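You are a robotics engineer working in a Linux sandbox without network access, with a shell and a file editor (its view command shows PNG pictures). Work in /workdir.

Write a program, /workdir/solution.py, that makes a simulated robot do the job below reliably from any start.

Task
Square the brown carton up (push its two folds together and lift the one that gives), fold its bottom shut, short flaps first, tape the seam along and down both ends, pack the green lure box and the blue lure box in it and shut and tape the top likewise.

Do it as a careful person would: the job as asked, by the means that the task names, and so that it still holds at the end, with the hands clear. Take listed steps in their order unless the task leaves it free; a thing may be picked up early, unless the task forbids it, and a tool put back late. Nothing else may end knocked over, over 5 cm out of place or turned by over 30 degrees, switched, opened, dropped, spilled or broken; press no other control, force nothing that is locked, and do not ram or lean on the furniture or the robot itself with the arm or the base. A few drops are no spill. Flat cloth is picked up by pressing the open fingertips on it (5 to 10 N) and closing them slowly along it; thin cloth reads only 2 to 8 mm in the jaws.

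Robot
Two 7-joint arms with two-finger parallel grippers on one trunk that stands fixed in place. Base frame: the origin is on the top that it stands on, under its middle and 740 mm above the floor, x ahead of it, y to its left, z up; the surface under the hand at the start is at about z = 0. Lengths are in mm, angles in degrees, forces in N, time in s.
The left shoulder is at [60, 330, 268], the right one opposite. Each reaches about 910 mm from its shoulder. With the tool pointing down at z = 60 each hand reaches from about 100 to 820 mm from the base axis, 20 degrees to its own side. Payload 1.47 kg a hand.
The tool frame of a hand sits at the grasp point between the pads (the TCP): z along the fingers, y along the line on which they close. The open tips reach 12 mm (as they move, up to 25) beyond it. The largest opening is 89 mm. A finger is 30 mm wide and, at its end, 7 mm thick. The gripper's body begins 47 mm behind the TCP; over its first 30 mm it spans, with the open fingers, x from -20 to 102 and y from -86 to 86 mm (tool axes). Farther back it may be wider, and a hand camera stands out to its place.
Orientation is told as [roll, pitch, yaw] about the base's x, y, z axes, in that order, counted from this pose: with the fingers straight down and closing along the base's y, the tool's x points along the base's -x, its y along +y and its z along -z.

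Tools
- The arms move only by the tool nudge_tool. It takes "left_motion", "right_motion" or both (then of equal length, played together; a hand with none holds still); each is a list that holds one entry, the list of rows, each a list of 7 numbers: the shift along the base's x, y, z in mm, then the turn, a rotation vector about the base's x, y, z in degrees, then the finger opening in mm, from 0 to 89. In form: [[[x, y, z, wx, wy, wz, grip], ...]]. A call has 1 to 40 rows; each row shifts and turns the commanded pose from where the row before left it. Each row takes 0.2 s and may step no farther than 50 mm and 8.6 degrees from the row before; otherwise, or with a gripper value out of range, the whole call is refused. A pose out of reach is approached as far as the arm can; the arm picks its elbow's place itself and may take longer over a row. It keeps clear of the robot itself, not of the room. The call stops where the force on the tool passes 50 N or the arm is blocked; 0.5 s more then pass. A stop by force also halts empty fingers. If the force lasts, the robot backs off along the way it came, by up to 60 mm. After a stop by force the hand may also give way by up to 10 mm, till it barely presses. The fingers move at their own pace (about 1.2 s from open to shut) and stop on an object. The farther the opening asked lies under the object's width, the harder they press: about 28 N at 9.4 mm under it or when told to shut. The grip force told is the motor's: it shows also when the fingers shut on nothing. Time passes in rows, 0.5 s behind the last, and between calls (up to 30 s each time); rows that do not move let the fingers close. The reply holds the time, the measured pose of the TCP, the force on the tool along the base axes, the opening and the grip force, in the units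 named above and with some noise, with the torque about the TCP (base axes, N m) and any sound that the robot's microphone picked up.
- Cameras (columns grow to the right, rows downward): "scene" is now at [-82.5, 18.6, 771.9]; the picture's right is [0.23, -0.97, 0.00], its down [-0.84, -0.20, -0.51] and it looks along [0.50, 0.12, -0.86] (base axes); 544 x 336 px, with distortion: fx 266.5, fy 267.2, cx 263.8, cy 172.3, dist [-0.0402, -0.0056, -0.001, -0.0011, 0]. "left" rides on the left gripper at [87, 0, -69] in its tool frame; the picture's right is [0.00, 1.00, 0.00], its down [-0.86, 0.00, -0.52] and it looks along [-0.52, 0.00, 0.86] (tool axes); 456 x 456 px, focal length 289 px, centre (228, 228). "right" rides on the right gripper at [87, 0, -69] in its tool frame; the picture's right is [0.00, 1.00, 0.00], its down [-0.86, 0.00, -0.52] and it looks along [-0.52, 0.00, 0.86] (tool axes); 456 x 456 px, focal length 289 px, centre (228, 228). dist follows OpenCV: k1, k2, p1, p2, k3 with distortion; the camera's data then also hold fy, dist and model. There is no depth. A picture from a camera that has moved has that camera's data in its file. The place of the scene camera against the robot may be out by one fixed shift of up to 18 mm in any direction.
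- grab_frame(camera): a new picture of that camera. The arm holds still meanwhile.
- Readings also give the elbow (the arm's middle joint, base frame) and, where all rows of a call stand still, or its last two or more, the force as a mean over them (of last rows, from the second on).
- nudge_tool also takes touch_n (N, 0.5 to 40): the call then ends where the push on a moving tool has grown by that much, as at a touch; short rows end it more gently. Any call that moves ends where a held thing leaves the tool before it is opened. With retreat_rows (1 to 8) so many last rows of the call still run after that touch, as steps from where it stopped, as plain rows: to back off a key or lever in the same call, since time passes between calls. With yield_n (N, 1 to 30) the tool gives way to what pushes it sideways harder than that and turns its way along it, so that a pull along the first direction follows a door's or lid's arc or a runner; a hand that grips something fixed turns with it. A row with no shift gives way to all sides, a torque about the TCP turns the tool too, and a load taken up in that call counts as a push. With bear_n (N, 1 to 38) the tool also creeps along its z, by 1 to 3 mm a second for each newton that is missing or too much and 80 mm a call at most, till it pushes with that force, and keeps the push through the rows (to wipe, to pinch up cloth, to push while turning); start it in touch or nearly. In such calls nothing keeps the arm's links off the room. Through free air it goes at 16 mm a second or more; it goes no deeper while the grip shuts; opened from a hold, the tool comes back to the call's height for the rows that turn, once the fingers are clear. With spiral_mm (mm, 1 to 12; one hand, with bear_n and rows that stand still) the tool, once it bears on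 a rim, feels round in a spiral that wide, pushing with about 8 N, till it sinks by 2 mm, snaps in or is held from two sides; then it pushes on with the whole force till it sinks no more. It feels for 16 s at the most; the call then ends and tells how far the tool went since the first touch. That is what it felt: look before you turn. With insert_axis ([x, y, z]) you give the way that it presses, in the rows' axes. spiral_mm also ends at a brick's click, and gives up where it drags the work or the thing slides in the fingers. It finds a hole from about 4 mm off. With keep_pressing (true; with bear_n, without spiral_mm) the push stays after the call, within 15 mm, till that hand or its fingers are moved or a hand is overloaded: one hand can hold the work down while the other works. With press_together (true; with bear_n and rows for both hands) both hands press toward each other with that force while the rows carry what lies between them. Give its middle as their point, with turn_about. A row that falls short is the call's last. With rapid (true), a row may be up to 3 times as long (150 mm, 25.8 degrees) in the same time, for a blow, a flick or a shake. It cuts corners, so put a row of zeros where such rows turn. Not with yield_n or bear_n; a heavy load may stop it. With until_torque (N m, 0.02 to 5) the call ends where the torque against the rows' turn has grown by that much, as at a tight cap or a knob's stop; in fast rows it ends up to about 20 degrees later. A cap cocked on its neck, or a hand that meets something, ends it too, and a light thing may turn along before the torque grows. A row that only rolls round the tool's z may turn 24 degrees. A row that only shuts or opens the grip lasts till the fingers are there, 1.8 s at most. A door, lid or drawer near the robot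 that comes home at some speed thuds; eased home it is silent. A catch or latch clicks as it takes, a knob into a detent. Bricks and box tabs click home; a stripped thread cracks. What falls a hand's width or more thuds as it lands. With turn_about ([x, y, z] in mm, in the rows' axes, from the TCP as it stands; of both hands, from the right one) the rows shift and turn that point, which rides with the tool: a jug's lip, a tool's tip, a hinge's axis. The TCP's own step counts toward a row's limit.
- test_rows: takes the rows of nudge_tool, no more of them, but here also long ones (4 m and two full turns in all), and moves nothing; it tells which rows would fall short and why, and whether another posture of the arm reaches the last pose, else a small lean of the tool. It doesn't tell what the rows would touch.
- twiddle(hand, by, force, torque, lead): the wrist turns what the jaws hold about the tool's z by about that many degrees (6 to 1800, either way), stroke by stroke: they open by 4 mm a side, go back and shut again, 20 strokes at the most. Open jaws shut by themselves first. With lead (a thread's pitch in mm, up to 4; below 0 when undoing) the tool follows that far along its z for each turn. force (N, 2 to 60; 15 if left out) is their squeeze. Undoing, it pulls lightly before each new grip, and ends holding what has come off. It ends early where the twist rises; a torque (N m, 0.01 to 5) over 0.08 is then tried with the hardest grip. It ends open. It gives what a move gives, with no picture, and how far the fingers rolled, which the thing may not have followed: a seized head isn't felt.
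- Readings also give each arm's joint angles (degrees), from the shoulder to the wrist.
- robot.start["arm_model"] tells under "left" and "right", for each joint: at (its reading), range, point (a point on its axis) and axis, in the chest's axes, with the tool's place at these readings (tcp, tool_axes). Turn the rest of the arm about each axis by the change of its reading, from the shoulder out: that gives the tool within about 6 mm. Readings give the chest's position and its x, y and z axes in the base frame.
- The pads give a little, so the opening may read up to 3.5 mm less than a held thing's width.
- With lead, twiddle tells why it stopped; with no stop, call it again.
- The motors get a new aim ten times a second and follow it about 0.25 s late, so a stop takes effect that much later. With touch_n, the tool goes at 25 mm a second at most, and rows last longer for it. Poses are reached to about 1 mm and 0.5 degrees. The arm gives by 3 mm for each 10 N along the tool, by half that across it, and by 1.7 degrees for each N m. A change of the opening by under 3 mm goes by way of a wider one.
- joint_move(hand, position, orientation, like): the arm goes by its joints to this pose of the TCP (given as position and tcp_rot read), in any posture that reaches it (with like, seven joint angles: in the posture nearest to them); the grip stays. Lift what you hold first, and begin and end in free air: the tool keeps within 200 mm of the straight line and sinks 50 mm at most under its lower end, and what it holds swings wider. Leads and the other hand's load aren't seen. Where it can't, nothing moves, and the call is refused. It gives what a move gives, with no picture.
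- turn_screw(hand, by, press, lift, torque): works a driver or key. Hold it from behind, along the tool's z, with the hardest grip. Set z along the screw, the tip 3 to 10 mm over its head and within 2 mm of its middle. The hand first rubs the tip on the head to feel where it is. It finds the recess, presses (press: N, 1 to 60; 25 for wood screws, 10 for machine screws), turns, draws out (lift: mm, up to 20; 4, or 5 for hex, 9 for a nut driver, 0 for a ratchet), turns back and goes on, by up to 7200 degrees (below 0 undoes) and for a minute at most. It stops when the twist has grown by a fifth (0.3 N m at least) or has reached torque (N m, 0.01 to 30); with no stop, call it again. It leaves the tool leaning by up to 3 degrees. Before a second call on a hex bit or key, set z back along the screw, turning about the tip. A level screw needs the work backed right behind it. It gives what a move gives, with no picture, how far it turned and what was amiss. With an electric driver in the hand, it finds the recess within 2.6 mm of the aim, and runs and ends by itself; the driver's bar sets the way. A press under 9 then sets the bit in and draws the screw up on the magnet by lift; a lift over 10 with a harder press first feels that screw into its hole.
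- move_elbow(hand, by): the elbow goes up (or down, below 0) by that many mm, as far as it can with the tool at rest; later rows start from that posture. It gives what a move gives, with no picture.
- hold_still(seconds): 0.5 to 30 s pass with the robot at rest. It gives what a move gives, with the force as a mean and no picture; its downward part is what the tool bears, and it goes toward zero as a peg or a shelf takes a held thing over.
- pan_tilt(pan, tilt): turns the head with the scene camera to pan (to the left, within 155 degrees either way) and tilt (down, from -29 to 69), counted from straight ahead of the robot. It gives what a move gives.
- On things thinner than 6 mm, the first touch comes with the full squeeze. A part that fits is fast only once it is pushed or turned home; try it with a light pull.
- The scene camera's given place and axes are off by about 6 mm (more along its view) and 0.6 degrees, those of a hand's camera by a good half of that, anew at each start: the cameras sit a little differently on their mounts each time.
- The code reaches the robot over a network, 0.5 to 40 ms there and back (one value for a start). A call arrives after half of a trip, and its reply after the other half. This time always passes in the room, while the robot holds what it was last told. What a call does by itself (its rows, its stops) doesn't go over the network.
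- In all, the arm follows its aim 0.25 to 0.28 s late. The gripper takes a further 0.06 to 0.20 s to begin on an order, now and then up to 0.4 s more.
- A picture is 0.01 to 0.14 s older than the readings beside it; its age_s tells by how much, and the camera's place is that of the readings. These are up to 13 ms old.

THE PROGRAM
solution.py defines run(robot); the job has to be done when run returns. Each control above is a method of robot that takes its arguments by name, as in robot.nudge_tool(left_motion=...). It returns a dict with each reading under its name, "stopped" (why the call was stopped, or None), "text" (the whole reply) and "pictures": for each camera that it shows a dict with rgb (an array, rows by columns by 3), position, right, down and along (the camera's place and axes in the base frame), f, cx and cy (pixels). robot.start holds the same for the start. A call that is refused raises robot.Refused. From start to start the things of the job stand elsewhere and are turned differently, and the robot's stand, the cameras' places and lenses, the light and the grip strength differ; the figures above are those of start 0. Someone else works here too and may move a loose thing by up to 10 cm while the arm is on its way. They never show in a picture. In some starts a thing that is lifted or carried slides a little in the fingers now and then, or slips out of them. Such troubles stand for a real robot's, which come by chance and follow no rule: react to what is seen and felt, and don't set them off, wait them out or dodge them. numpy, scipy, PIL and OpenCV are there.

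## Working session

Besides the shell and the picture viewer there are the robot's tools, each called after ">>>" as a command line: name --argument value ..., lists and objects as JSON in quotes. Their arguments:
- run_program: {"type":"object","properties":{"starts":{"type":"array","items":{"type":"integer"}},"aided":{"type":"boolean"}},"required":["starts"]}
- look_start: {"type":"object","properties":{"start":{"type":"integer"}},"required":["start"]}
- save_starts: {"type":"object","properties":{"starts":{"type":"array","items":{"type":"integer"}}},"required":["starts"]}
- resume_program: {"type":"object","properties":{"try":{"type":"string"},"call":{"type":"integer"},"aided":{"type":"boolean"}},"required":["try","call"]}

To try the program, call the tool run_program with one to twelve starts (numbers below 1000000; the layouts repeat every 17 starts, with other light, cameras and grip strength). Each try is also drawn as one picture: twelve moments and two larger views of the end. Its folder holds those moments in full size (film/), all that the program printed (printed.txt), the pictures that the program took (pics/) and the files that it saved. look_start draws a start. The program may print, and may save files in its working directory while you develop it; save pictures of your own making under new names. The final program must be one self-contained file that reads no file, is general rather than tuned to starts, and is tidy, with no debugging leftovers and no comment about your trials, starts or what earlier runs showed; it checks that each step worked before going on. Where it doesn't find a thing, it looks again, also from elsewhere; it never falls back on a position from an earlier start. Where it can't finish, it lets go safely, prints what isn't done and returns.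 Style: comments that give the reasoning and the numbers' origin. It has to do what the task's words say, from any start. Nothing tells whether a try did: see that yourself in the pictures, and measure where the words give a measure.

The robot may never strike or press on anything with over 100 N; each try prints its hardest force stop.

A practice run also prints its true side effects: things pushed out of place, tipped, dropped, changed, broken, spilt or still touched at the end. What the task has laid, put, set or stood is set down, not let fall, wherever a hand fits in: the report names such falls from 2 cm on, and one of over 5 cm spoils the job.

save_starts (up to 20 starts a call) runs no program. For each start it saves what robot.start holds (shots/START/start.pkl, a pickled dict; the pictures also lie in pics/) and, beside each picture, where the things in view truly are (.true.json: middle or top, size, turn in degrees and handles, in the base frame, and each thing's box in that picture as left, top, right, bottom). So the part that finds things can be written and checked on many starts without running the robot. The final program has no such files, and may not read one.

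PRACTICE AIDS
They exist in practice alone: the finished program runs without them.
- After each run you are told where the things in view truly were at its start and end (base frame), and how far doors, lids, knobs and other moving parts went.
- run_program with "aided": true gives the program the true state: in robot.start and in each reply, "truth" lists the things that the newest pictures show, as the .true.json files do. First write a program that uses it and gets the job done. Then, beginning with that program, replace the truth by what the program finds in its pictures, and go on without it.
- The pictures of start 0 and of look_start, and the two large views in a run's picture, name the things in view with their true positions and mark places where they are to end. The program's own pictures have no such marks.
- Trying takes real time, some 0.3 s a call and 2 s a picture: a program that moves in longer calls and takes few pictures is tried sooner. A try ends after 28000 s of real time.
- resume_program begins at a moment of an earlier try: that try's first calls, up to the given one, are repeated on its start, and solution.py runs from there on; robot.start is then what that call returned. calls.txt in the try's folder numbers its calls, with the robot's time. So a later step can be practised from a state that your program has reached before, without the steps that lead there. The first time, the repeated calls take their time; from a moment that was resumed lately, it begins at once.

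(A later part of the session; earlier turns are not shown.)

```bash
cd /workdir; cat src/c_eyes.py | tail -n +291
```

```text
            values -= change
            if np.abs(change / steps).max() < .1:
                break
    return values


def find_fallen_gun(views):
    """The gun in any attitude, from several views. Tells their agreement, its origin and its axes."""
    def pose(x, y, z, *angles):
        axes = gun_attitude(*angles)
        return vec(x, y, z) - axes @ HANDLE_AT, axes

    def shares(points, colours):
        """How much of each row of points shows one of some colours, summed over the views."""
        return sum(view.sample(np.max([view.colour[name] for name in colours], axis=0) * view.seen, points).mean(axis=-1)
                   for view in views)

    def fitted(guess):
        origin, axes = pose(*guess)
        sights = [(view, lambda *values, under=(view.position - origin) @ axes[:, 2] < 29: red_parts(*pose(*values), under),
                   view.colour['red'], view.seen) for view in views if view.sample(view.seen, vec(*guess[:3])[None, None]) > .5]
        values = fit_views(sights, guess, (30, 30, 5, 20, 3, 5), (3, 1.2)) if sights else guess
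        return sum(view.agreement(shape(*values), marked, known) for view, shape, marked, known in sights) / (len(sights) + .5), values

    # Any red pixel may be the handle's middle. Then the handle is red all along, and the roll lies at its end.
    handle = np.outer(np.linspace(-60, 45, 12), X)
    roll = np.vstack([ring(ROLL_AT + Z * z, ROLL_RADIUS - 8) for z in (4, ROLL_TOP)]) - HANDLE_AT
    body = np.vstack([roll, vec(-63, 0, 0), ROLLER_AT - HANDLE_AT])
    found = []
    for resting in RESTING:
        height = 7 - (body @ gun_attitude(0, *resting).T)[:, 2].min()
        places = np.vstack([view.on_plane(height)[(view.colour['red'] * view.seen > .5) & view.over_bench(height)] for view in views])
        places = np.unique(places // 8, axis=0) * vec(8, 8, 0) + vec(4, 4, height)
        guesses = []
        for yaw in range(0, 360, 10) if len(places) else ():
            axes = gun_attitude(yaw, *resting)
            merit = shares(places[:, None] + handle @ axes.T, ['red']) * np.sqrt(shares(places[:, None] + roll @ axes.T, ['red', 'card']))
            guesses.append((merit.max(), (*places[merit.argmax()], yaw, *resting)))
        found += [fitted(max(guesses)[1])] if guesses else []
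    score, values = max(found, key=lambda pair: pair[0], default=(0, np.zeros(6)))
    return (score, *pose(*values))


def finger_solids(opening):
    """The fingers and their links in the tool's axes, a little too large."""
    return [block_corners(block_between((-x, opening / 2 + inner, low), (x, opening / 2 + outer, tip_length(opening) + high))) * vec(1, side, 1)
            for side in (1, -1) for x, inner, outer, low, high in ((17, -1, 12, -40, 2), (20, 0, 24, -70, -18), (21, 0, 42, -70, -45))]


class Eyes:
    """Takes pictures, finds the things in them, and keeps the rig's map of the things up to date."""

    def __init__(self, rig):
        self.rig = rig
        self.bench = {}                                   # its tint in each camera
        self.correction = np.zeros(3), np.eye(3)          # of the head camera's place and axes
        self.held_offset = np.zeros(3)                    # the right camera's error at the held gun

    def picture(self, camera='scene', ignoring=(), arms=True):
        """A view in which the robot and some of the things count as unseen."""
        rig = self.rig
        if camera in HANDS and rig.width(camera) < 1.5:      # shut fingers would hide the middle of the view
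            rig.set_grip(**{camera: 60})
        view = View(rig.call('grab_frame', camera=camera)['pictures'][camera])
        if camera == 'scene':
            view.position, view.axes = view.position + self.correction[0], view.axes @ self.correction[1].T
        for hand in HANDS:
            tcp, axes = rig.measured(hand)
            view.hide([tcp + solid @ axes.T for solid in finger_solids(rig.width(hand))])
            if arms:
                middles, radii = rig.arm[hand].balls(rig.posture(hand)[None], rig.load[hand])
                count = len(ARM_BALLS) if hand == camera else len(radii)
                view.hide([middle + BALL * radius for middle, radius in zip(middles[0, :count], radii)])
                view.hide([np.vstack([ring(level(rig.arm[hand].base, z), radius) for z, radius in ((0, 66), (250, 52))])])
        if arms:
            view.hide([block_corners(block_between((-100, -30, 0), (x, 30, z))) for x, z in ((15, 130), (-40, 500))])     # the mast
        view.hide([block_corners((*rig.things[name][:2], rig.things[name][2] + 3)) for name in ignoring if name in rig.things])
        if self.bench.get(camera) is None:
            self.bench[camera] = view.bench_tint()
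        view.sort_colours(USUAL_BENCH if self.bench[camera] is None else self.bench[camera])
        return view

    def from_above(self, hand, place, side=X, ignoring=()):
        self.rig.travel(hand, [looking_down(place, side)])
        return self.picture(hand, ignoring)

    def seek(self, name, find, least, camera='scene', ignoring=()):
        """What find tells of a thing, once it scores high enough: first in the camera that usually
        sees it, then from above with each empty hand, beginning where it was last."""
        rig = self.rig
        score, *found = find(self.picture(camera, ignoring))
        last = rig.things[name][0] if name in rig.things else WORK_PLACE
        for hand, place in sorted(LOOKOUTS, key=lambda lookout: np.linalg.norm(level(lookout[1] - last))):
            if score < least and not rig.holds(hand):
                score, *found = find(self.from_above(hand, place, X, ignoring))
                rig.rest(hand)
        if score < least:
            raise Trouble(f'the {name} is not to be seen as it should be')
        return found

    def lying(self, opened=False):
        """The lying carton's left fold, the way to that from its other fold, and how far it has opened."""
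        if opened:      # then it looks alike from both ends, but it cannot have turned far
            guesses = [(yaw, angle) for yaw in range(45, 136, 15) for angle in (10, 40, 70)]
        else:
            guesses = [(yaw, 2) for yaw in range(0, 180, 15)]
        fold, across, angle = self.seek('carton', lambda view: view.find_lying(guesses), .8, ignoring=NOT_CARTON)
        middle, axes, half = flat_block(fold, across)
        rise = Z * SHORT / 2 * sin(max(angle - 2, 0))
        self.rig.things['carton'] = middle + rise, axes, half + rise
        return fold, across, angle

    def standing(self, waist, *stages, skews=(0,)):
        carton, = self.seek('carton', lambda view: view.find_standing(waist, stages, skews), .8, ignoring=NOT_CARTON)
        self.rig.things['carton'] = carton.block()
        return carton

    def stands(self):
        """Whether the open carton looks more like standing than like lying."""
        view = self.picture(ignoring=NOT_CARTON)
        return (view.find_standing(HALF_OPEN, [OPEN], SKEWS)[0]
                > view.find_lying([(yaw, angle) for yaw in range(15, 181, 15) for angle in (40, 70)])[0])

    def taped(self, carton):
        """For each cm along the seam, from right to left, whether tape lies on both its sides."""
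        view = self.picture()
        points = np.array([[carton.at(ahead, along, carton.top) for along in range(-100, 101, 10)] for ahead in (-8, 8)])
        return view.sample(view.colour['tape'], points).min(axis=0) > .5

    def wall_up(self, carton):
        """Whether a plain wall faces up: that is evenly lit, while the inside is only half as bright as the rim."""
        view = self.picture()
        points = np.array([[carton.at(ahead, along, carton.top) for along in range(-80, 81, 10)] for ahead in range(-60, 61, 10)])
        return np.ptp(np.median(view.sample(view.light, points), axis=1)) < .35

    def lure(self, name):
        middle, along = self.seek(name, lambda view: view.find_lure(name), .55)
        self.rig.things[name] = lure_block(middle, along)
        return middle, along

    def lure_below(self, hand, block):
        """A lure box's middle and direction, if a hand's camera sees it near where it is expected."""
        middle, axes, _ = block
        score, middle, along = self.picture(hand).lure_near(middle, yaw_of(axes[:, 0]) + np.arange(-14, 15, 2), (36, 24))
        return (middle, along) if score > .55 else None

    def holds_lure(self, carton, name):
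        """Whether a lure box shows inside the open carton, to the head camera or from above."""
        inside = block_corners((carton.at(0, 0, carton.top / 2), carton.block()[1], vec(SHORT, LONG, carton.top) / 2 - 8))

        def shows(view):
            area = (view.paint([inside]) * view.colour[name] * view.seen).sum()
            return area * np.linalg.norm(view.position - carton.middle) ** 2 / view.focal.prod() > 500

        if shows(self.picture()):
            return True
        view = self.from_above(LEFT, carton.at(0, 0, 400))
        self.rig.rest(LEFT)
        return shows(view)

    def gun(self, search=True):
        if search:
            origin, forward = self.seek('gun', View.find_gun, .65, RIGHT)
        else:
            score, origin, forward = self.picture(RIGHT).find_gun()
            if score < .65:
                raise Trouble('the tape gun is not where it was')
        self.note_gun(origin, gun_axes(forward))
        return origin, forward

    def note_gun(self, origin, axes):
        self.rig.things['gun'] = origin + axes @ Z * ROLL_TOP / 2, axes, vec(154, 63, ROLL_TOP / 2 + 2)

    def all_round(self):
        views = [self.picture()]
        for hand, place in LOOKOUTS:
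            views.append(self.from_above(hand, place))
            self.rig.rest(hand)
        return views

    def fallen_gun(self, views):
        score, origin, axes = find_fallen_gun(views)
        if score < .5:
            raise Trouble('the tape gun is not to be seen on the bench')
        self.note_gun(origin, axes)
        return origin, axes

    def held_gun(self, on_bench=False):
        """How the gun lies in the right hand, from its hub: the fingers' slant and their place on it. While
        it is still on the bench this is known, and the picture tells the camera's own error instead."""
        view, (tcp, tool) = self.picture(RIGHT, arms=False), self.rig.measured(RIGHT)
        marked = view.colour['red']

        def hub(slant, slid, offset):
            origin, axes = gun_in_hand(slant, GUN_GRASP + X * slid)
            return red_parts(tcp + tool @ (origin + offset), tool @ axes)[:1]

        if on_bench:
            self.held_offset = view.fit(lambda *offset: hub(GUN_SLANT, 0, offset), (0, 0, 0), (8, 8, 8), marked, view.seen)
        slant, slid = view.fit(lambda *values: hub(*values, self.held_offset), (GUN_SLANT, 0), (6, 6), marked, view.seen)
        if view.agreement(hub(slant, slid, self.held_offset), marked, view.seen) < .75:
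            raise Trouble('the tape gun does not sit in the fingers as it should')
        return slant, GUN_GRASP + X * slid

    def calibrate(self, place, sides):
        """The head camera's place is only known to 20 mm. Correct it so that it sees the flat carton
        where the left hand's camera does, from a place above and on some sides of the fingers."""
        roughly = self.lying()[1]
        guesses = [(yaw_of(roughly) + turn, 2) for turn in (-15, 0, 15)]
        found = [self.from_above(LEFT, place, side, NOT_CARTON).find_lying(guesses) for side in sides]
        self.rig.rest(LEFT)
        if min(score for score, *_ in found) < .8:
            raise Trouble('the left camera does not see the flat carton')
        middle = np.mean([fold - across * FLAT / 2 for _, fold, across, _ in found], axis=0)
        across = unit(sum(across * np.sign(across @ roughly) for _, _, across, _ in found))
        self.correction = np.zeros(3), np.eye(3)
        view = self.picture(ignoring=NOT_CARTON)
        score, seen_fold, seen_across, _ = view.find_lying(guesses)
        if score < .8 or np.linalg.norm(seen_fold - seen_across * FLAT / 2 - middle) > 50:
            raise Trouble('the cameras disagree about the flat carton')
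        solids = lying_shape(*(middle + across * FLAT / 2)[:2], yaw_of(across), 2) - middle

        def correction(values):
            return values[:2] @ view.axes[:2], Rotation.from_rotvec(values[2:5], degrees=True).as_matrix()

        def shape(*values):
            shift, turn = correction(values)
            return view.position + (middle + solids * (1 + values[5]) - view.position - shift) @ turn

        # The spreads are the stated errors of the camera's place and axes. The outline's size is left
        # free, for it tells more about the picture's blur than about the camera's distance.
        self.correction = correction(view.fit(shape, np.zeros(6), (10, 10, .6, .6, .6, .03), *view.card()))
```

```bash
cd /workdir; head -440 src/d_job.py
```

```text
# ---------------------------------------------------------------------------------------------
# The job
# ---------------------------------------------------------------------------------------------

OVERVIEW = vec(220, -80, 500)                    # from here a hand's camera sees the flat carton wherever it lies
GUN_STATION = vec(270, -510, 0), heading(13)     # where the gun is easy to pick up
TURNING_PLACE = vec(340, -440, 0)                # round here its handle can swing clear of everything

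# The bench that the carton and the hands round it need; the second block is under the left camera
# while that hand leans back from the rising wall.
WORK_AREA = [block_between((70, -330, 0), (470, 20, 60)), block_between((190, 20, 0), (470, 135, 60)),
             block_between((285, 135, 0), (355, 270, 60))]

ATTEMPTS = 5
TOP_FORCE, END_FORCE = 7.5, 6.6      # tape takes from 4 N on; on an end wall, over 6 lever the jaws open
GUN_LIFT = vec(20, 10, 170)      # steeply, for the roller points at a basket
TAIL = 36.             # how far the roller runs down each end; with the tape's free end that makes the leaflet's 50
ROLLER_OUT = END + ROLLER_RADIUS
# The gun's way back over the carton, as stations: along the seam, above the top, rise of the handle.
TO_LEFT_END = [(-100, 60, 45), (END, 45, 60), (ROLLER_OUT + 20, 10, 82), (ROLLER_OUT + 10, -TAIL, 92)]
# Balls round the fingertips and knuckles of jaws that are 80 open.
OPEN_JAWS = np.array([[x, side * y, z, radius] for side in (1, -1)
                      for x, y, z, radius in ((-9, 44, 5, 6), (9, 44, 5, 6), (0, 50, -25, 16), (0, 62, -60, 22))])


class Job:
    def __init__(self, robot):
        self.rig = Rig(robot)
        self.eyes = Eyes(self.rig)
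        self.gun_home = None        # where the gun was found
        self.gun_in_hand = None     # its origin and axes in the right tool's frame
        self.strip_laid = False     # from when a strip has reached its end till it has been looked at
        self.put_back = None        # how to be rid of what a hand is carrying
        self.loose = list(LURES)    # the lure boxes that are not packed yet
        self.over_carton = set()    # and those that have been lifted to be packed

    def let_go(self):
        """Put down what is being carried, and bring the hands up and away from whatever they touch."""
        rig = self.rig
        put_back, self.put_back = self.put_back, None
        if put_back:
            try:
                put_back()
            except Trouble:
                self.put_back = put_back if any(map(rig.holds, HANDS)) else None
                if self.put_back:
                    raise
        for hand in HANDS:
            rig.load[hand] = NO_LOAD
            if rig.holds(hand):
                rig.set_grip(**{hand: min(rig.width(hand) + 7, 89)})
        for hand in sorted(HANDS, key=lambda hand: -rig.pose[hand][0][2]):
            rise = 280 - rig.pose[hand][0][2]
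            if rise > 0:
                with contextlib.suppress(Trouble):      # as high as it goes will do
                    rig.go(hand, backed_off(rig.pose[hand], 15), shifted(backed_off(rig.pose[hand], 15), Z * rise), step=25)
        rig.rest(*sorted(HANDS, key=lambda hand: SIDE[hand] * rig.pose[hand][0][1], reverse=True))

    def recover(self):
        for _ in range(3):
            try:
                return self.let_go()
            except (Trouble, self.rig.robot.Refused) as trouble:
                print(f'Could not get the hands clear: {trouble}.')

    def tare(self, hand):
        """What a hand reads in free air, with whatever it holds."""
        self.rig.go(hand, self.rig.pose[hand], settle=6)
        return self.rig.force(hand)

    def survey(self):
        rig = self.rig
        rig.call('pan_tilt', pan=0, tilt=62)
        rig.rest(*HANDS)
        self.gun_home = self.eyes.gun()
        for name in LURES:
            self.eyes.lure(name)
        self.eyes.calibrate(OVERVIEW, [-X])

    def slide(self, options, obstacles=(), force=8):
        """Draw something flat over the bench under the two open fingertips. Of some options
        (hand, lean, poses) the most upright one is taken that leaves the arm enough room."""
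        rig = self.rig
        hand, _, poses = max(options, key=lambda option: min(rig.margin(
            option[0], [shifted(option[2][0], Z * 110)] + option[2], obstacles), 20) - abs(option[1]) / 10)
        rig.travel(hand, [shifted(poses[0], Z * 110)] + poses)
        rig.go(hand, shifted(poses[0], Z * 10), grip=89)
        if not rig.go(hand, shifted(poses[0], -Z * 14), step=3, touch_n=3):
            raise Trouble('the fingers met nothing to slide')
        rig.go(hand, *[(level(tcp, rig.pose[hand][0][2]), axes) for tcp, axes in poses[1:]], step=15, bear_n=force)
        rig.pose[hand] = rig.measured(hand)
        rig.shift(hand, Z * 120)
        rig.rest(hand)

    def drag(self, top, goal, along, turn, force=8):
        """Where the jaws cannot get at a thing, the fingertips draw it away by its top, turning it on the way."""
        self.slide([(hand, lean, [on_tips(top + level(goal - top) * t, upright(rot(Z, turn * t + side) @ unit(along), lean), 89)
                                  for t in np.linspace(0, 1, 6)])
                    for hand in HANDS for side in (90, -90) for lean in (5, 20, 35, -20, -35)], [self.rig.things['carton']], force)

    # ----- the lure boxes -----

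    @staticmethod
    def on_lure(middle, camera, lean):
        """The pose that holds a lure box across its width, with the pads 18 mm down its sides.

        A hand that must lean away from something also holds the box farther toward that end."""
        return middle - camera * 2.2 * lean + Z * (20 + .1 * lean), upright(camera, -lean)

    def lure_way(self, place, camera, end, lean, height):
        grasp = self.on_lure(place, camera, lean)
        away = level(grasp[0] - self.rig.arm[LEFT].base)        # it rises slantwise, off the left shoulder
        away *= max(215 / np.linalg.norm(away) - 1, 0) / 190
        return [shifted(grasp, (Z + away) * 120), grasp, shifted(grasp, (Z + away) * height), shifted(end, Z * height), end]

    def plan_lure(self, name, goals, height, leans):
        """How best to take a lure box to one of some goals (middle, camera direction).

        Tells the merit, the hand, the camera's direction on taking it, the lean and the last pose."""
        rig = self.rig
        middle, along = self.eyes.lure(name)
        others = [block for other, block in rig.things.items() if other != name]
        best = None
        for lean, hand, camera in itertools.product(leans, HANDS, (along, -along)):
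            for goal in goals:
                way = self.lure_way(middle, camera, self.on_lure(*goal, lean), lean, height)
                jaws = way[1][0] + OPEN_JAWS[:, :3] @ way[1][1].T
                margin = min(rig.margin(hand, way[:2], [rig.things['carton']]), 30,
                             *(3 * (block_distance(jaws, block) - OPEN_JAWS[:, 3]).min() for block in others))
                if best is not None and margin - .3 * lean < best[0]:
                    break
                merit = min(rig.margin(hand, way), margin) - .3 * lean - .03 * np.linalg.norm(turn_between(way[0][1], way[-1][1]))
                if best is None or merit > best[0]:
                    best = merit, hand, camera, lean, way[-1]
            if best[0] > 22:
                break
        return best

    def carry_lure(self, name, plan, height, opening):
        rig = self.rig
        _, hand, camera, lean, end = plan
        rig.set_grip(**{hand: 80})
        rig.travel(hand, self.lure_way(rig.things[name][0], camera, end, lean, height))
        seen = self.eyes.lure_below(hand, rig.things[name])
        way = seen and self.lure_way(seen[0], seen[1] * np.sign(seen[1] @ camera), end, lean, height)
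        if not way or not rig.reaches(hand, way):
            raise Trouble(f'the {name} lure box is not where it was')
        rig.go(hand, shifted(way[1], Z * 45))
        if rig.go(hand, way[1], step=5, touch_n=6):
            raise Trouble(f'the fingers landed on something beside the {name} lure box')
        rig.set_grip(**{hand: 0})
        if abs(rig.width(hand) - LURE_BOX[1]) > 5:
            raise Trouble(f'the {name} lure box is not in the fingers')

        def put(above, pose, opening):
            rig.go(hand, above, step=30)
            if not (rig.go(hand, shifted(pose, Z * 20), step=5, touch_n=10) or rig.go(hand, shifted(pose, -Z * 20), step=2.5, touch_n=3)):
                raise Trouble('the lure box found no ground')
            if rig.pose[hand][0][2] > pose[0][2] + 15:
                raise Trouble('the lure box has landed on something')
            self.put_back, rig.load[hand] = None, NO_LOAD
            rig.set_grip(**{hand: opening})
            rig.shift(hand, Z * max(height, 110), step=25)

        def put_back():
            if rig.holds(hand):
                rig.go(hand, (level(rig.pose[hand][0], way[2][0][2]), rig.pose[hand][1]), step=30)
                put(way[2], way[1], 75)

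        del rig.things[name]
        rig.load[hand] = np.array([[x, 0, 20, 30] for x in (-60, 0, 60)])
        self.put_back = put_back
        rig.go(hand, way[2], step=30)
        put(way[3], end, opening)
        return hand

    def parking_place(self, name, sweep, gap):
        """The nearest place on the left where a lure box is out of the carton's way by some gap."""
        here = self.rig.things[name]
        others = [block for other, block in self.rig.things.items() if other != name]
        others.append(block_between((-100, 270, 0), (120, 395, 200)))      # the left arm's foot
        places = [lure_block(vec(x, y, 0), heading(yaw))
                  for x in range(70, 311, 15) for y in range(60, 361, 15) for yaw in (0, 30, 60, 90, 120, 150)]
        # Within 215 of the left arm's foot a box is hard to take up again.
        places.sort(key=lambda place: np.linalg.norm(place[0] - here[0]) + 60 * (1 - abs(place[1][:, 0] @ here[1][:, 0]))
                    + 6 * max(215 - np.linalg.norm(level(place[0] - self.rig.arm[LEFT].base)), 0))
        for place in places:
            if (rim(place)[:, 1].max() < 385 and all(gap_between(place, block) > gap for block in (*WORK_AREA, *sweep))
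                    and all(gap_between(place, block) > 28 for block in others + ROOM[5:])):
                return place[0], place[1][:, 0]
        raise Trouble(f'there is no room to set the {name} lure box aside')

    def set_aside(self, name, sweep=(), gap=14):
        goal, along = self.parking_place(name, sweep, gap)
        plan = self.plan_lure(name, [(goal, along), (goal, -along)], 42, (0, 14, 26))
        if plan[0] > -5:
            self.rig.rest(self.carry_lure(name, plan, 42, 75))
        else:
            middle, axes, _ = self.rig.things[name]
            self.drag(level(middle, LURE_BOX[2]), goal, axes[:, 0], wrap(yaw_of(along) - yaw_of(axes[:, 0]), 180))

    def make_room(self, sweep=()):
        """Set aside the lure boxes that lie where the carton is worked on, or on the blocks that it will sweep."""
        rig = self.rig
        for gap in (14, 14, 22, 30, 30):       # the head camera may see a box nearer than it is
            for name in self.loose:
                self.eyes.lure(name)
            in_the_way = [name for name in self.loose if min(gap_between(rig.things[name], block) for block in (*WORK_AREA, *sweep)) < 0]
            if not in_the_way:
                return
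            self.set_aside(max(in_the_way, key=lambda name: rig.things[name][0][1]), sweep, gap)
        raise Trouble('the lure boxes stay in the way')

    # ----- squaring the carton up -----

    def drag_way(self, fold, across, count):
        """Places (left fold, direction) that the flat carton passes on its way to be squared.

        It turns about the fingers, and keeps back where a corner would swing into the leaflet."""
        turn = wrap(90 - yaw_of(across))
        start, end = fold - across * DRAG_AT, SQUARING_FOLD - Y * DRAG_AT
        way = []
        for t in np.linspace(0, 1, count + 1):
            direction = rot(Z, turn * t) @ across
            fold_now = start + (end - start) * t + direction * DRAG_AT
            beyond = rim(flat_block(fold_now, direction))[:, 0].max() - SQUARING_FOLD[0] - HALF_OPEN
            way.append((fold_now - X * max(beyond, 0) * (t > 0), direction))
        return way

    def place_flat(self):
        """Slide the flat carton to where both hands can work on its folds."""
        rig = self.rig
        twist = before = 0.
        for _ in range(5):
            self.make_room([flat_block(*place) for place in self.drag_way(*self.eyes.lying()[:2], 10)])
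            fold, across, _ = self.eyes.lying()
            turn = wrap(90 - yaw_of(across))
            if np.linalg.norm(fold - SQUARING_FOLD) < 12 and abs(turn) < 3:
                return fold, across
            # The fingertips slip round on the card. So they turn farther, by what the last slide showed.
            followed = np.clip((before - turn) / twist, .4, 1) if abs(twist) > 5 else 1
            twist, before = np.clip(turn / followed, -max(abs(turn), 60), max(abs(turn), 60)), turn
            self.slide([(LEFT, lean, [
                on_tips(place - direction * DRAG_AT + Z * 13, upright(rot(Z, twist * step / 10) @ across * sign, lean * sign), 89)
                for step, (place, direction) in enumerate(self.drag_way(fold, across, 10))])
                for sign in (-1, 1) for lean in (0, 15, 30)])
        raise Trouble('the flat carton does not slide into place')

    def aim_camera(self):
        """Set the head camera finely at the work place: from two opposite sides, the hand camera's own error cancels."""
        fold, across = self.place_flat()
        self.eyes.calibrate(level(fold - across * FLAT / 2, 380), [X, -X])

    def square_up(self):
        """The left fingers stop the left fold; the right ones push the other, which gives, and lift it."""
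        rig = self.rig
        if self.eyes.lying(opened=True)[2] > 30:
            return
        fold, across = self.place_flat()

        def edge_at(point, axes):
            return point - axes @ vec(-15, 0, tip_length(0)), axes

        def lifted(angle):
            """The right fold swings about the crease 150 away; the fingers stay pressed into it by the bite."""
            bite = np.interp(angle, (2, 6, 14, 30, 80, 110), (19, 19, 9, 5, 5, 0))
            radius = np.interp(angle, (80, 120), (SHORT, SHORT - 15))
            return across * (bite - radius * cos(angle) - CARD * sin(angle)) + Z * radius * sin(angle)

        def swing(*angles):
            rig.go(RIGHT, *[shifted(touch, across * 19 + lifted(angle) - lifted(2)) for angle in np.hstack(angles)])

        stop = edge_at(fold + Z * 2, upright(across, 2))
        leant = [edge_at(fold + Z * (1 + 30 * sin(lean)), upright(across, lean)) for lean in range(6, 27, 4)]
        pusher = edge_at(fold - across * FLAT + Z, upright(-across, -3))
        rig.set_grip(left=0, right=0)
        before = {LEFT: shifted(stop, across * 12), RIGHT: shifted(pusher, -across * 12)}
        rig.travel(LEFT, [shifted(before[LEFT], Z * 130), stop] + leant)
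        rig.travel(RIGHT, [shifted(before[RIGHT], Z * 130), pusher] + [
            shifted(pusher, lifted(angle) - lifted(0)) for angle in (30, 60, 98)], mind_other=False)
        rig.move({hand: [shifted(before[hand], Z * 9)] for hand in HANDS}, step=25)
        rig.move({hand: [before[hand]] for hand in HANDS}, step=1.5)      # the tips may graze the bench
        rig.go(LEFT, stop, step=5)
        if not rig.shift(RIGHT, across * 30, step=3, touch_n=8):
            raise Trouble('the fingers did not meet the folds')
        touch = rig.pose[RIGHT]
        rig.shift(RIGHT, across * 19, step=3)
        swing(np.linspace(3, 8, 7), np.linspace(10.5, 55, 17))
        rig.go(LEFT, *leant)       # the left wall is coming up where the hand was
        swing(np.linspace(58, 98, 15))
        rig.wait(30)               # creases that are held past square spring back less
        swing(np.linspace(95, 30, 23))
        rig.move({RIGHT: [shifted(rig.pose[RIGHT], (Z - across) * 30), shifted(rig.pose[RIGHT], Z * 170 - across * 50)],
                  LEFT: [shifted(rig.pose[LEFT], (Z + across) * 30), (fold + across * 60 + Z * 200, upright(across))]})
        rig.rest(RIGHT, LEFT)
        if self.eyes.lying(opened=True)[2] < 30:
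            raise Trouble('the carton did not open')

    def stand_up(self):
        """Take the opened carton by a bottom flap and stand it bottom up."""
        rig = self.rig
        if self.eyes.stands():
            return
        self.make_room()
        fold, across, opened = self.eyes.lying(opened=True)
        ahead = np.cross(across, Z)
        crease = fold + (across + Z) * CARD / 2
        # The hand comes down at 59 degrees onto the flap's end, so that it is still above the carton
        # after a quarter turn. Its body cannot lean with the wall by more than 32 degrees.
        square = attitude(ahead * cos(59) - Z * sin(59), Z)
        square_at = crease - ahead * (HALF_OPEN - 2) + Z * 100
        pinch = swung((square_at, square), crease, rot(ahead, 90 - opened))[0], rot(ahead, min(90 - opened, 32)) @ square
        righted = [swung((square_at, square), crease, rot(ahead, lean)) for lean in np.linspace(min(90 - opened, 32), 0, 6)]
        middle, aim = crease - across * (LONG + CARD) / 2 + Z * (SHORT + CARD) / 2, vec(250, WORK_PLACE[1], 0)
        turned = []
        for t in np.linspace(0, 1, 13):
            place = level(middle + (aim - middle) * t, np.interp(t, (0, .5, 1), (115, 200, 200)))
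            turn = rot(Z, wrap(90 - yaw_of(across)) * t) @ rot(across, 90 * t)
            turned.append((place + turn @ (square_at - middle), turn @ square))
        # Hanging from one flap, the carton droops by 6 degrees.
        hanging = swung(turned[-1], turned[-1][0] - Z * 80, rot(X, -5.8))
        hanging = level(hanging[0], 2 * HALF_OPEN + 22), hanging[1]
        # It comes down behind the top flap's edge, more steeply so that its wrist keeps off the head's mast.
        before = pinch[0] - ahead * 33 + Z * 12, rot(pinch[1][:, 1], -12) @ pinch[1]
        above = shifted(before, across * 20 + Z * 75)
        rig.set_grip(left=65)
        rig.travel(LEFT, [above, before, pinch] + righted + turned + [hanging])
        rig.go(LEFT, before)
        rig.go(LEFT, pinch, step=15)
        rig.set_grip(left=0)
        if not 2 < rig.width(LEFT) < 12:
            raise Trouble('the flap is not in the fingers')

        def set_down():
            if rig.holds(LEFT) and not rig.shift(LEFT, -Z * 220, step=4, touch_n=2):
                raise Trouble('the carton found no ground')

        rig.load[LEFT], self.put_back = np.array([[0, 0, 0, 20]]), set_down
        rig.go(LEFT, *righted, *turned, hanging)
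        set_down()
        rig.load[LEFT], self.put_back = NO_LOAD, None
        rig.set_grip(left=50)
        rig.shift(LEFT, vec(20, 0, 100))
        rig.things['carton'] = Carton(aim, Y, HALF_OPEN).block()
        rig.rest(LEFT)
        if not self.eyes.stands():
            raise Trouble('the carton does not stand')

    def set_square(self):
        """The carton still stands as a rhomboid: shear it past square by its end flaps till it stays."""
        beyond = 40.        # creases that are held for 20 s spring back by about so much
        for _ in range(4):
            carton = self.eyes.standing(HALF_OPEN, OPEN, skews=SKEWS)
            if abs(carton.skew) < 3.5 and carton.in_place():
                return
            self.make_room()
            self.shear(carton, 0 if abs(carton.skew) < 3.5 else -np.sign(carton.skew) * beyond)
            beyond += 2
        raise Trouble('the carton does not stay square')

    def shear(self, carton, skew):
        """Pinch both end flaps, shear the carton so far, and leave it square at the work place."""
        rig = self.rig

        def pinch(hand, middle, across, skew):
            along = rot(Z, 90 + skew) @ across
            return level(middle + along * SIDE[hand] * (LONG + CARD) / 2, 2 * HALF_OPEN - 13), upright(across)

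        def way(hand, one, other):
            (a, b), (c, d), (e, f) = zip(one, other)
            return [pinch(hand, a + (b - a) * t, unit(c + (d - c) * t), e + (f - e) * t) for t in np.linspace(0, 1, 19)]

        found, beyond, square = (carton.middle, carton.across, carton.skew), (vec(230, WORK_PLACE[1], 0), X, skew), (WORK_PLACE, X, 0)
        rig.set_grip(left=70, right=70)
        for hand in HANDS:
            rig.travel(hand, [shifted(pinch(hand, *found), Z * 80)] + [pinch(hand, *state) for state in (found, beyond, square)], mind_other=False)
        rig.move({hand: [shifted(pinch(hand, *found), Z * 35)] for hand in HANDS})
        if rig.move({hand: [pinch(hand, *found)] for hand in HANDS}, step=5, touch_n=5):
            raise Trouble('the fingers landed on a flap')
        rig.set_grip(left=0, right=0)
        if not all(2 < rig.width(hand) < 7 for hand in HANDS):
            raise Trouble('the flaps are not in the fingers')
        if skew:
            rig.move({hand: way(hand, found, beyond) for hand in HANDS})
            rig.wait(20)
        rig.move({hand: way(hand, beyond if skew else found, square) for hand in HANDS})
        rig.set_grip(left=50, right=50)
        rig.move({hand: [shifted(rig.pose[hand], Z * 80)] for hand in HANDS})
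        rig.things['carton'] = Carton(WORK_PLACE, Y, HALF_OPEN).block()
        rig.rest(RIGHT, LEFT)

    # ----- the flaps -----

    def fold_pair(self, carton, outward, lean, opening, radius, angle, back):
        """Fold two facing flaps at once, so that the pushes cancel and the light carton stays put."""
        rig = self.rig

        def at(hand, angle):
            return carton.on_flap(outward[hand], upright(outward[hand], lean), angle, radius, opening)

        rig.set_grip(left=opening, right=opening)
        for hand in (RIGHT, LEFT):
            rig.travel(hand, [shifted(at(hand, 0), outward[hand] * 20 + Z * 70), at(hand, 0), at(hand, angle)])
        rig.move({hand: [shifted(at(hand, 0), outward[hand] * 15)]
                  + [at(hand, a) for a in np.arange(0, angle + 1, 6)] for hand in HANDS})
        rig.wait(3)
        if min(np.linalg.norm(rig.force(hand)) for hand in HANDS) < 2:
            raise Trouble('a hand has missed its flap')
        rig.move({hand: [at(hand, a) for a in np.linspace(angle, back, 8)]
                  + [shifted(at(hand, back), outward[hand] * 30 + Z * 100)] for hand in HANDS})
        rig.rest(RIGHT, LEFT)

    def fold_bottom(self):
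        """Creases give back 65 degrees, and the long flaps jam on short ones that stand up by over 5."""
        carton = self.carton(HALF_OPEN, OPEN, SHORT_IN, AJAR)
        if carton.flaps != AJAR:
            self.fold_pair(carton, {LEFT: carton.along, RIGHT: -carton.along}, 12, 0, 60, 150, 65)
            carton = self.carton(HALF_OPEN, OPEN, SHORT_IN)
            if carton.flaps != SHORT_IN:
                raise Trouble('the short flaps stay up')
        self.fold_pair(carton, {LEFT: -carton.ahead, RIGHT: carton.ahead}, 14, 60, 52, 78, 35)
        if self.carton(HALF_OPEN, SHORT_IN, AJAR).flaps != AJAR:
            raise Trouble('the long flaps stay up')

    def fold_top(self):
        """The goods leave no room to fold the short flaps past flat, so they spring up again unless
        the left hand holds them down until the far long flap lies over them."""
        rig = self.rig
        carton = self.carton(HALF_SHUT, OPEN, AJAR)
        along, ahead = carton.along, carton.ahead

        def holder(angle):      # its left finger folds the left flap; at the end its right one is on the other
            radius = np.interp(angle, (45, 90), (64, 67.5))
            tips = carton.at(-20, (LONG + CARD) / 2 - radius * sin(angle) - 44.5 + 2 * cos(angle),
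                             carton.waist + SHORT_CREASE + radius * cos(angle) + 2 * sin(angle))
            return on_tips(tips, upright(ahead, -20), 89)

        def short(angle):       # between the left hand and the far flap, whose edge its knuckles must miss
            return carton.on_flap(-along, upright(-along, 30), angle, np.interp(angle, (45, 90), (62, 56)), aside=16)
```

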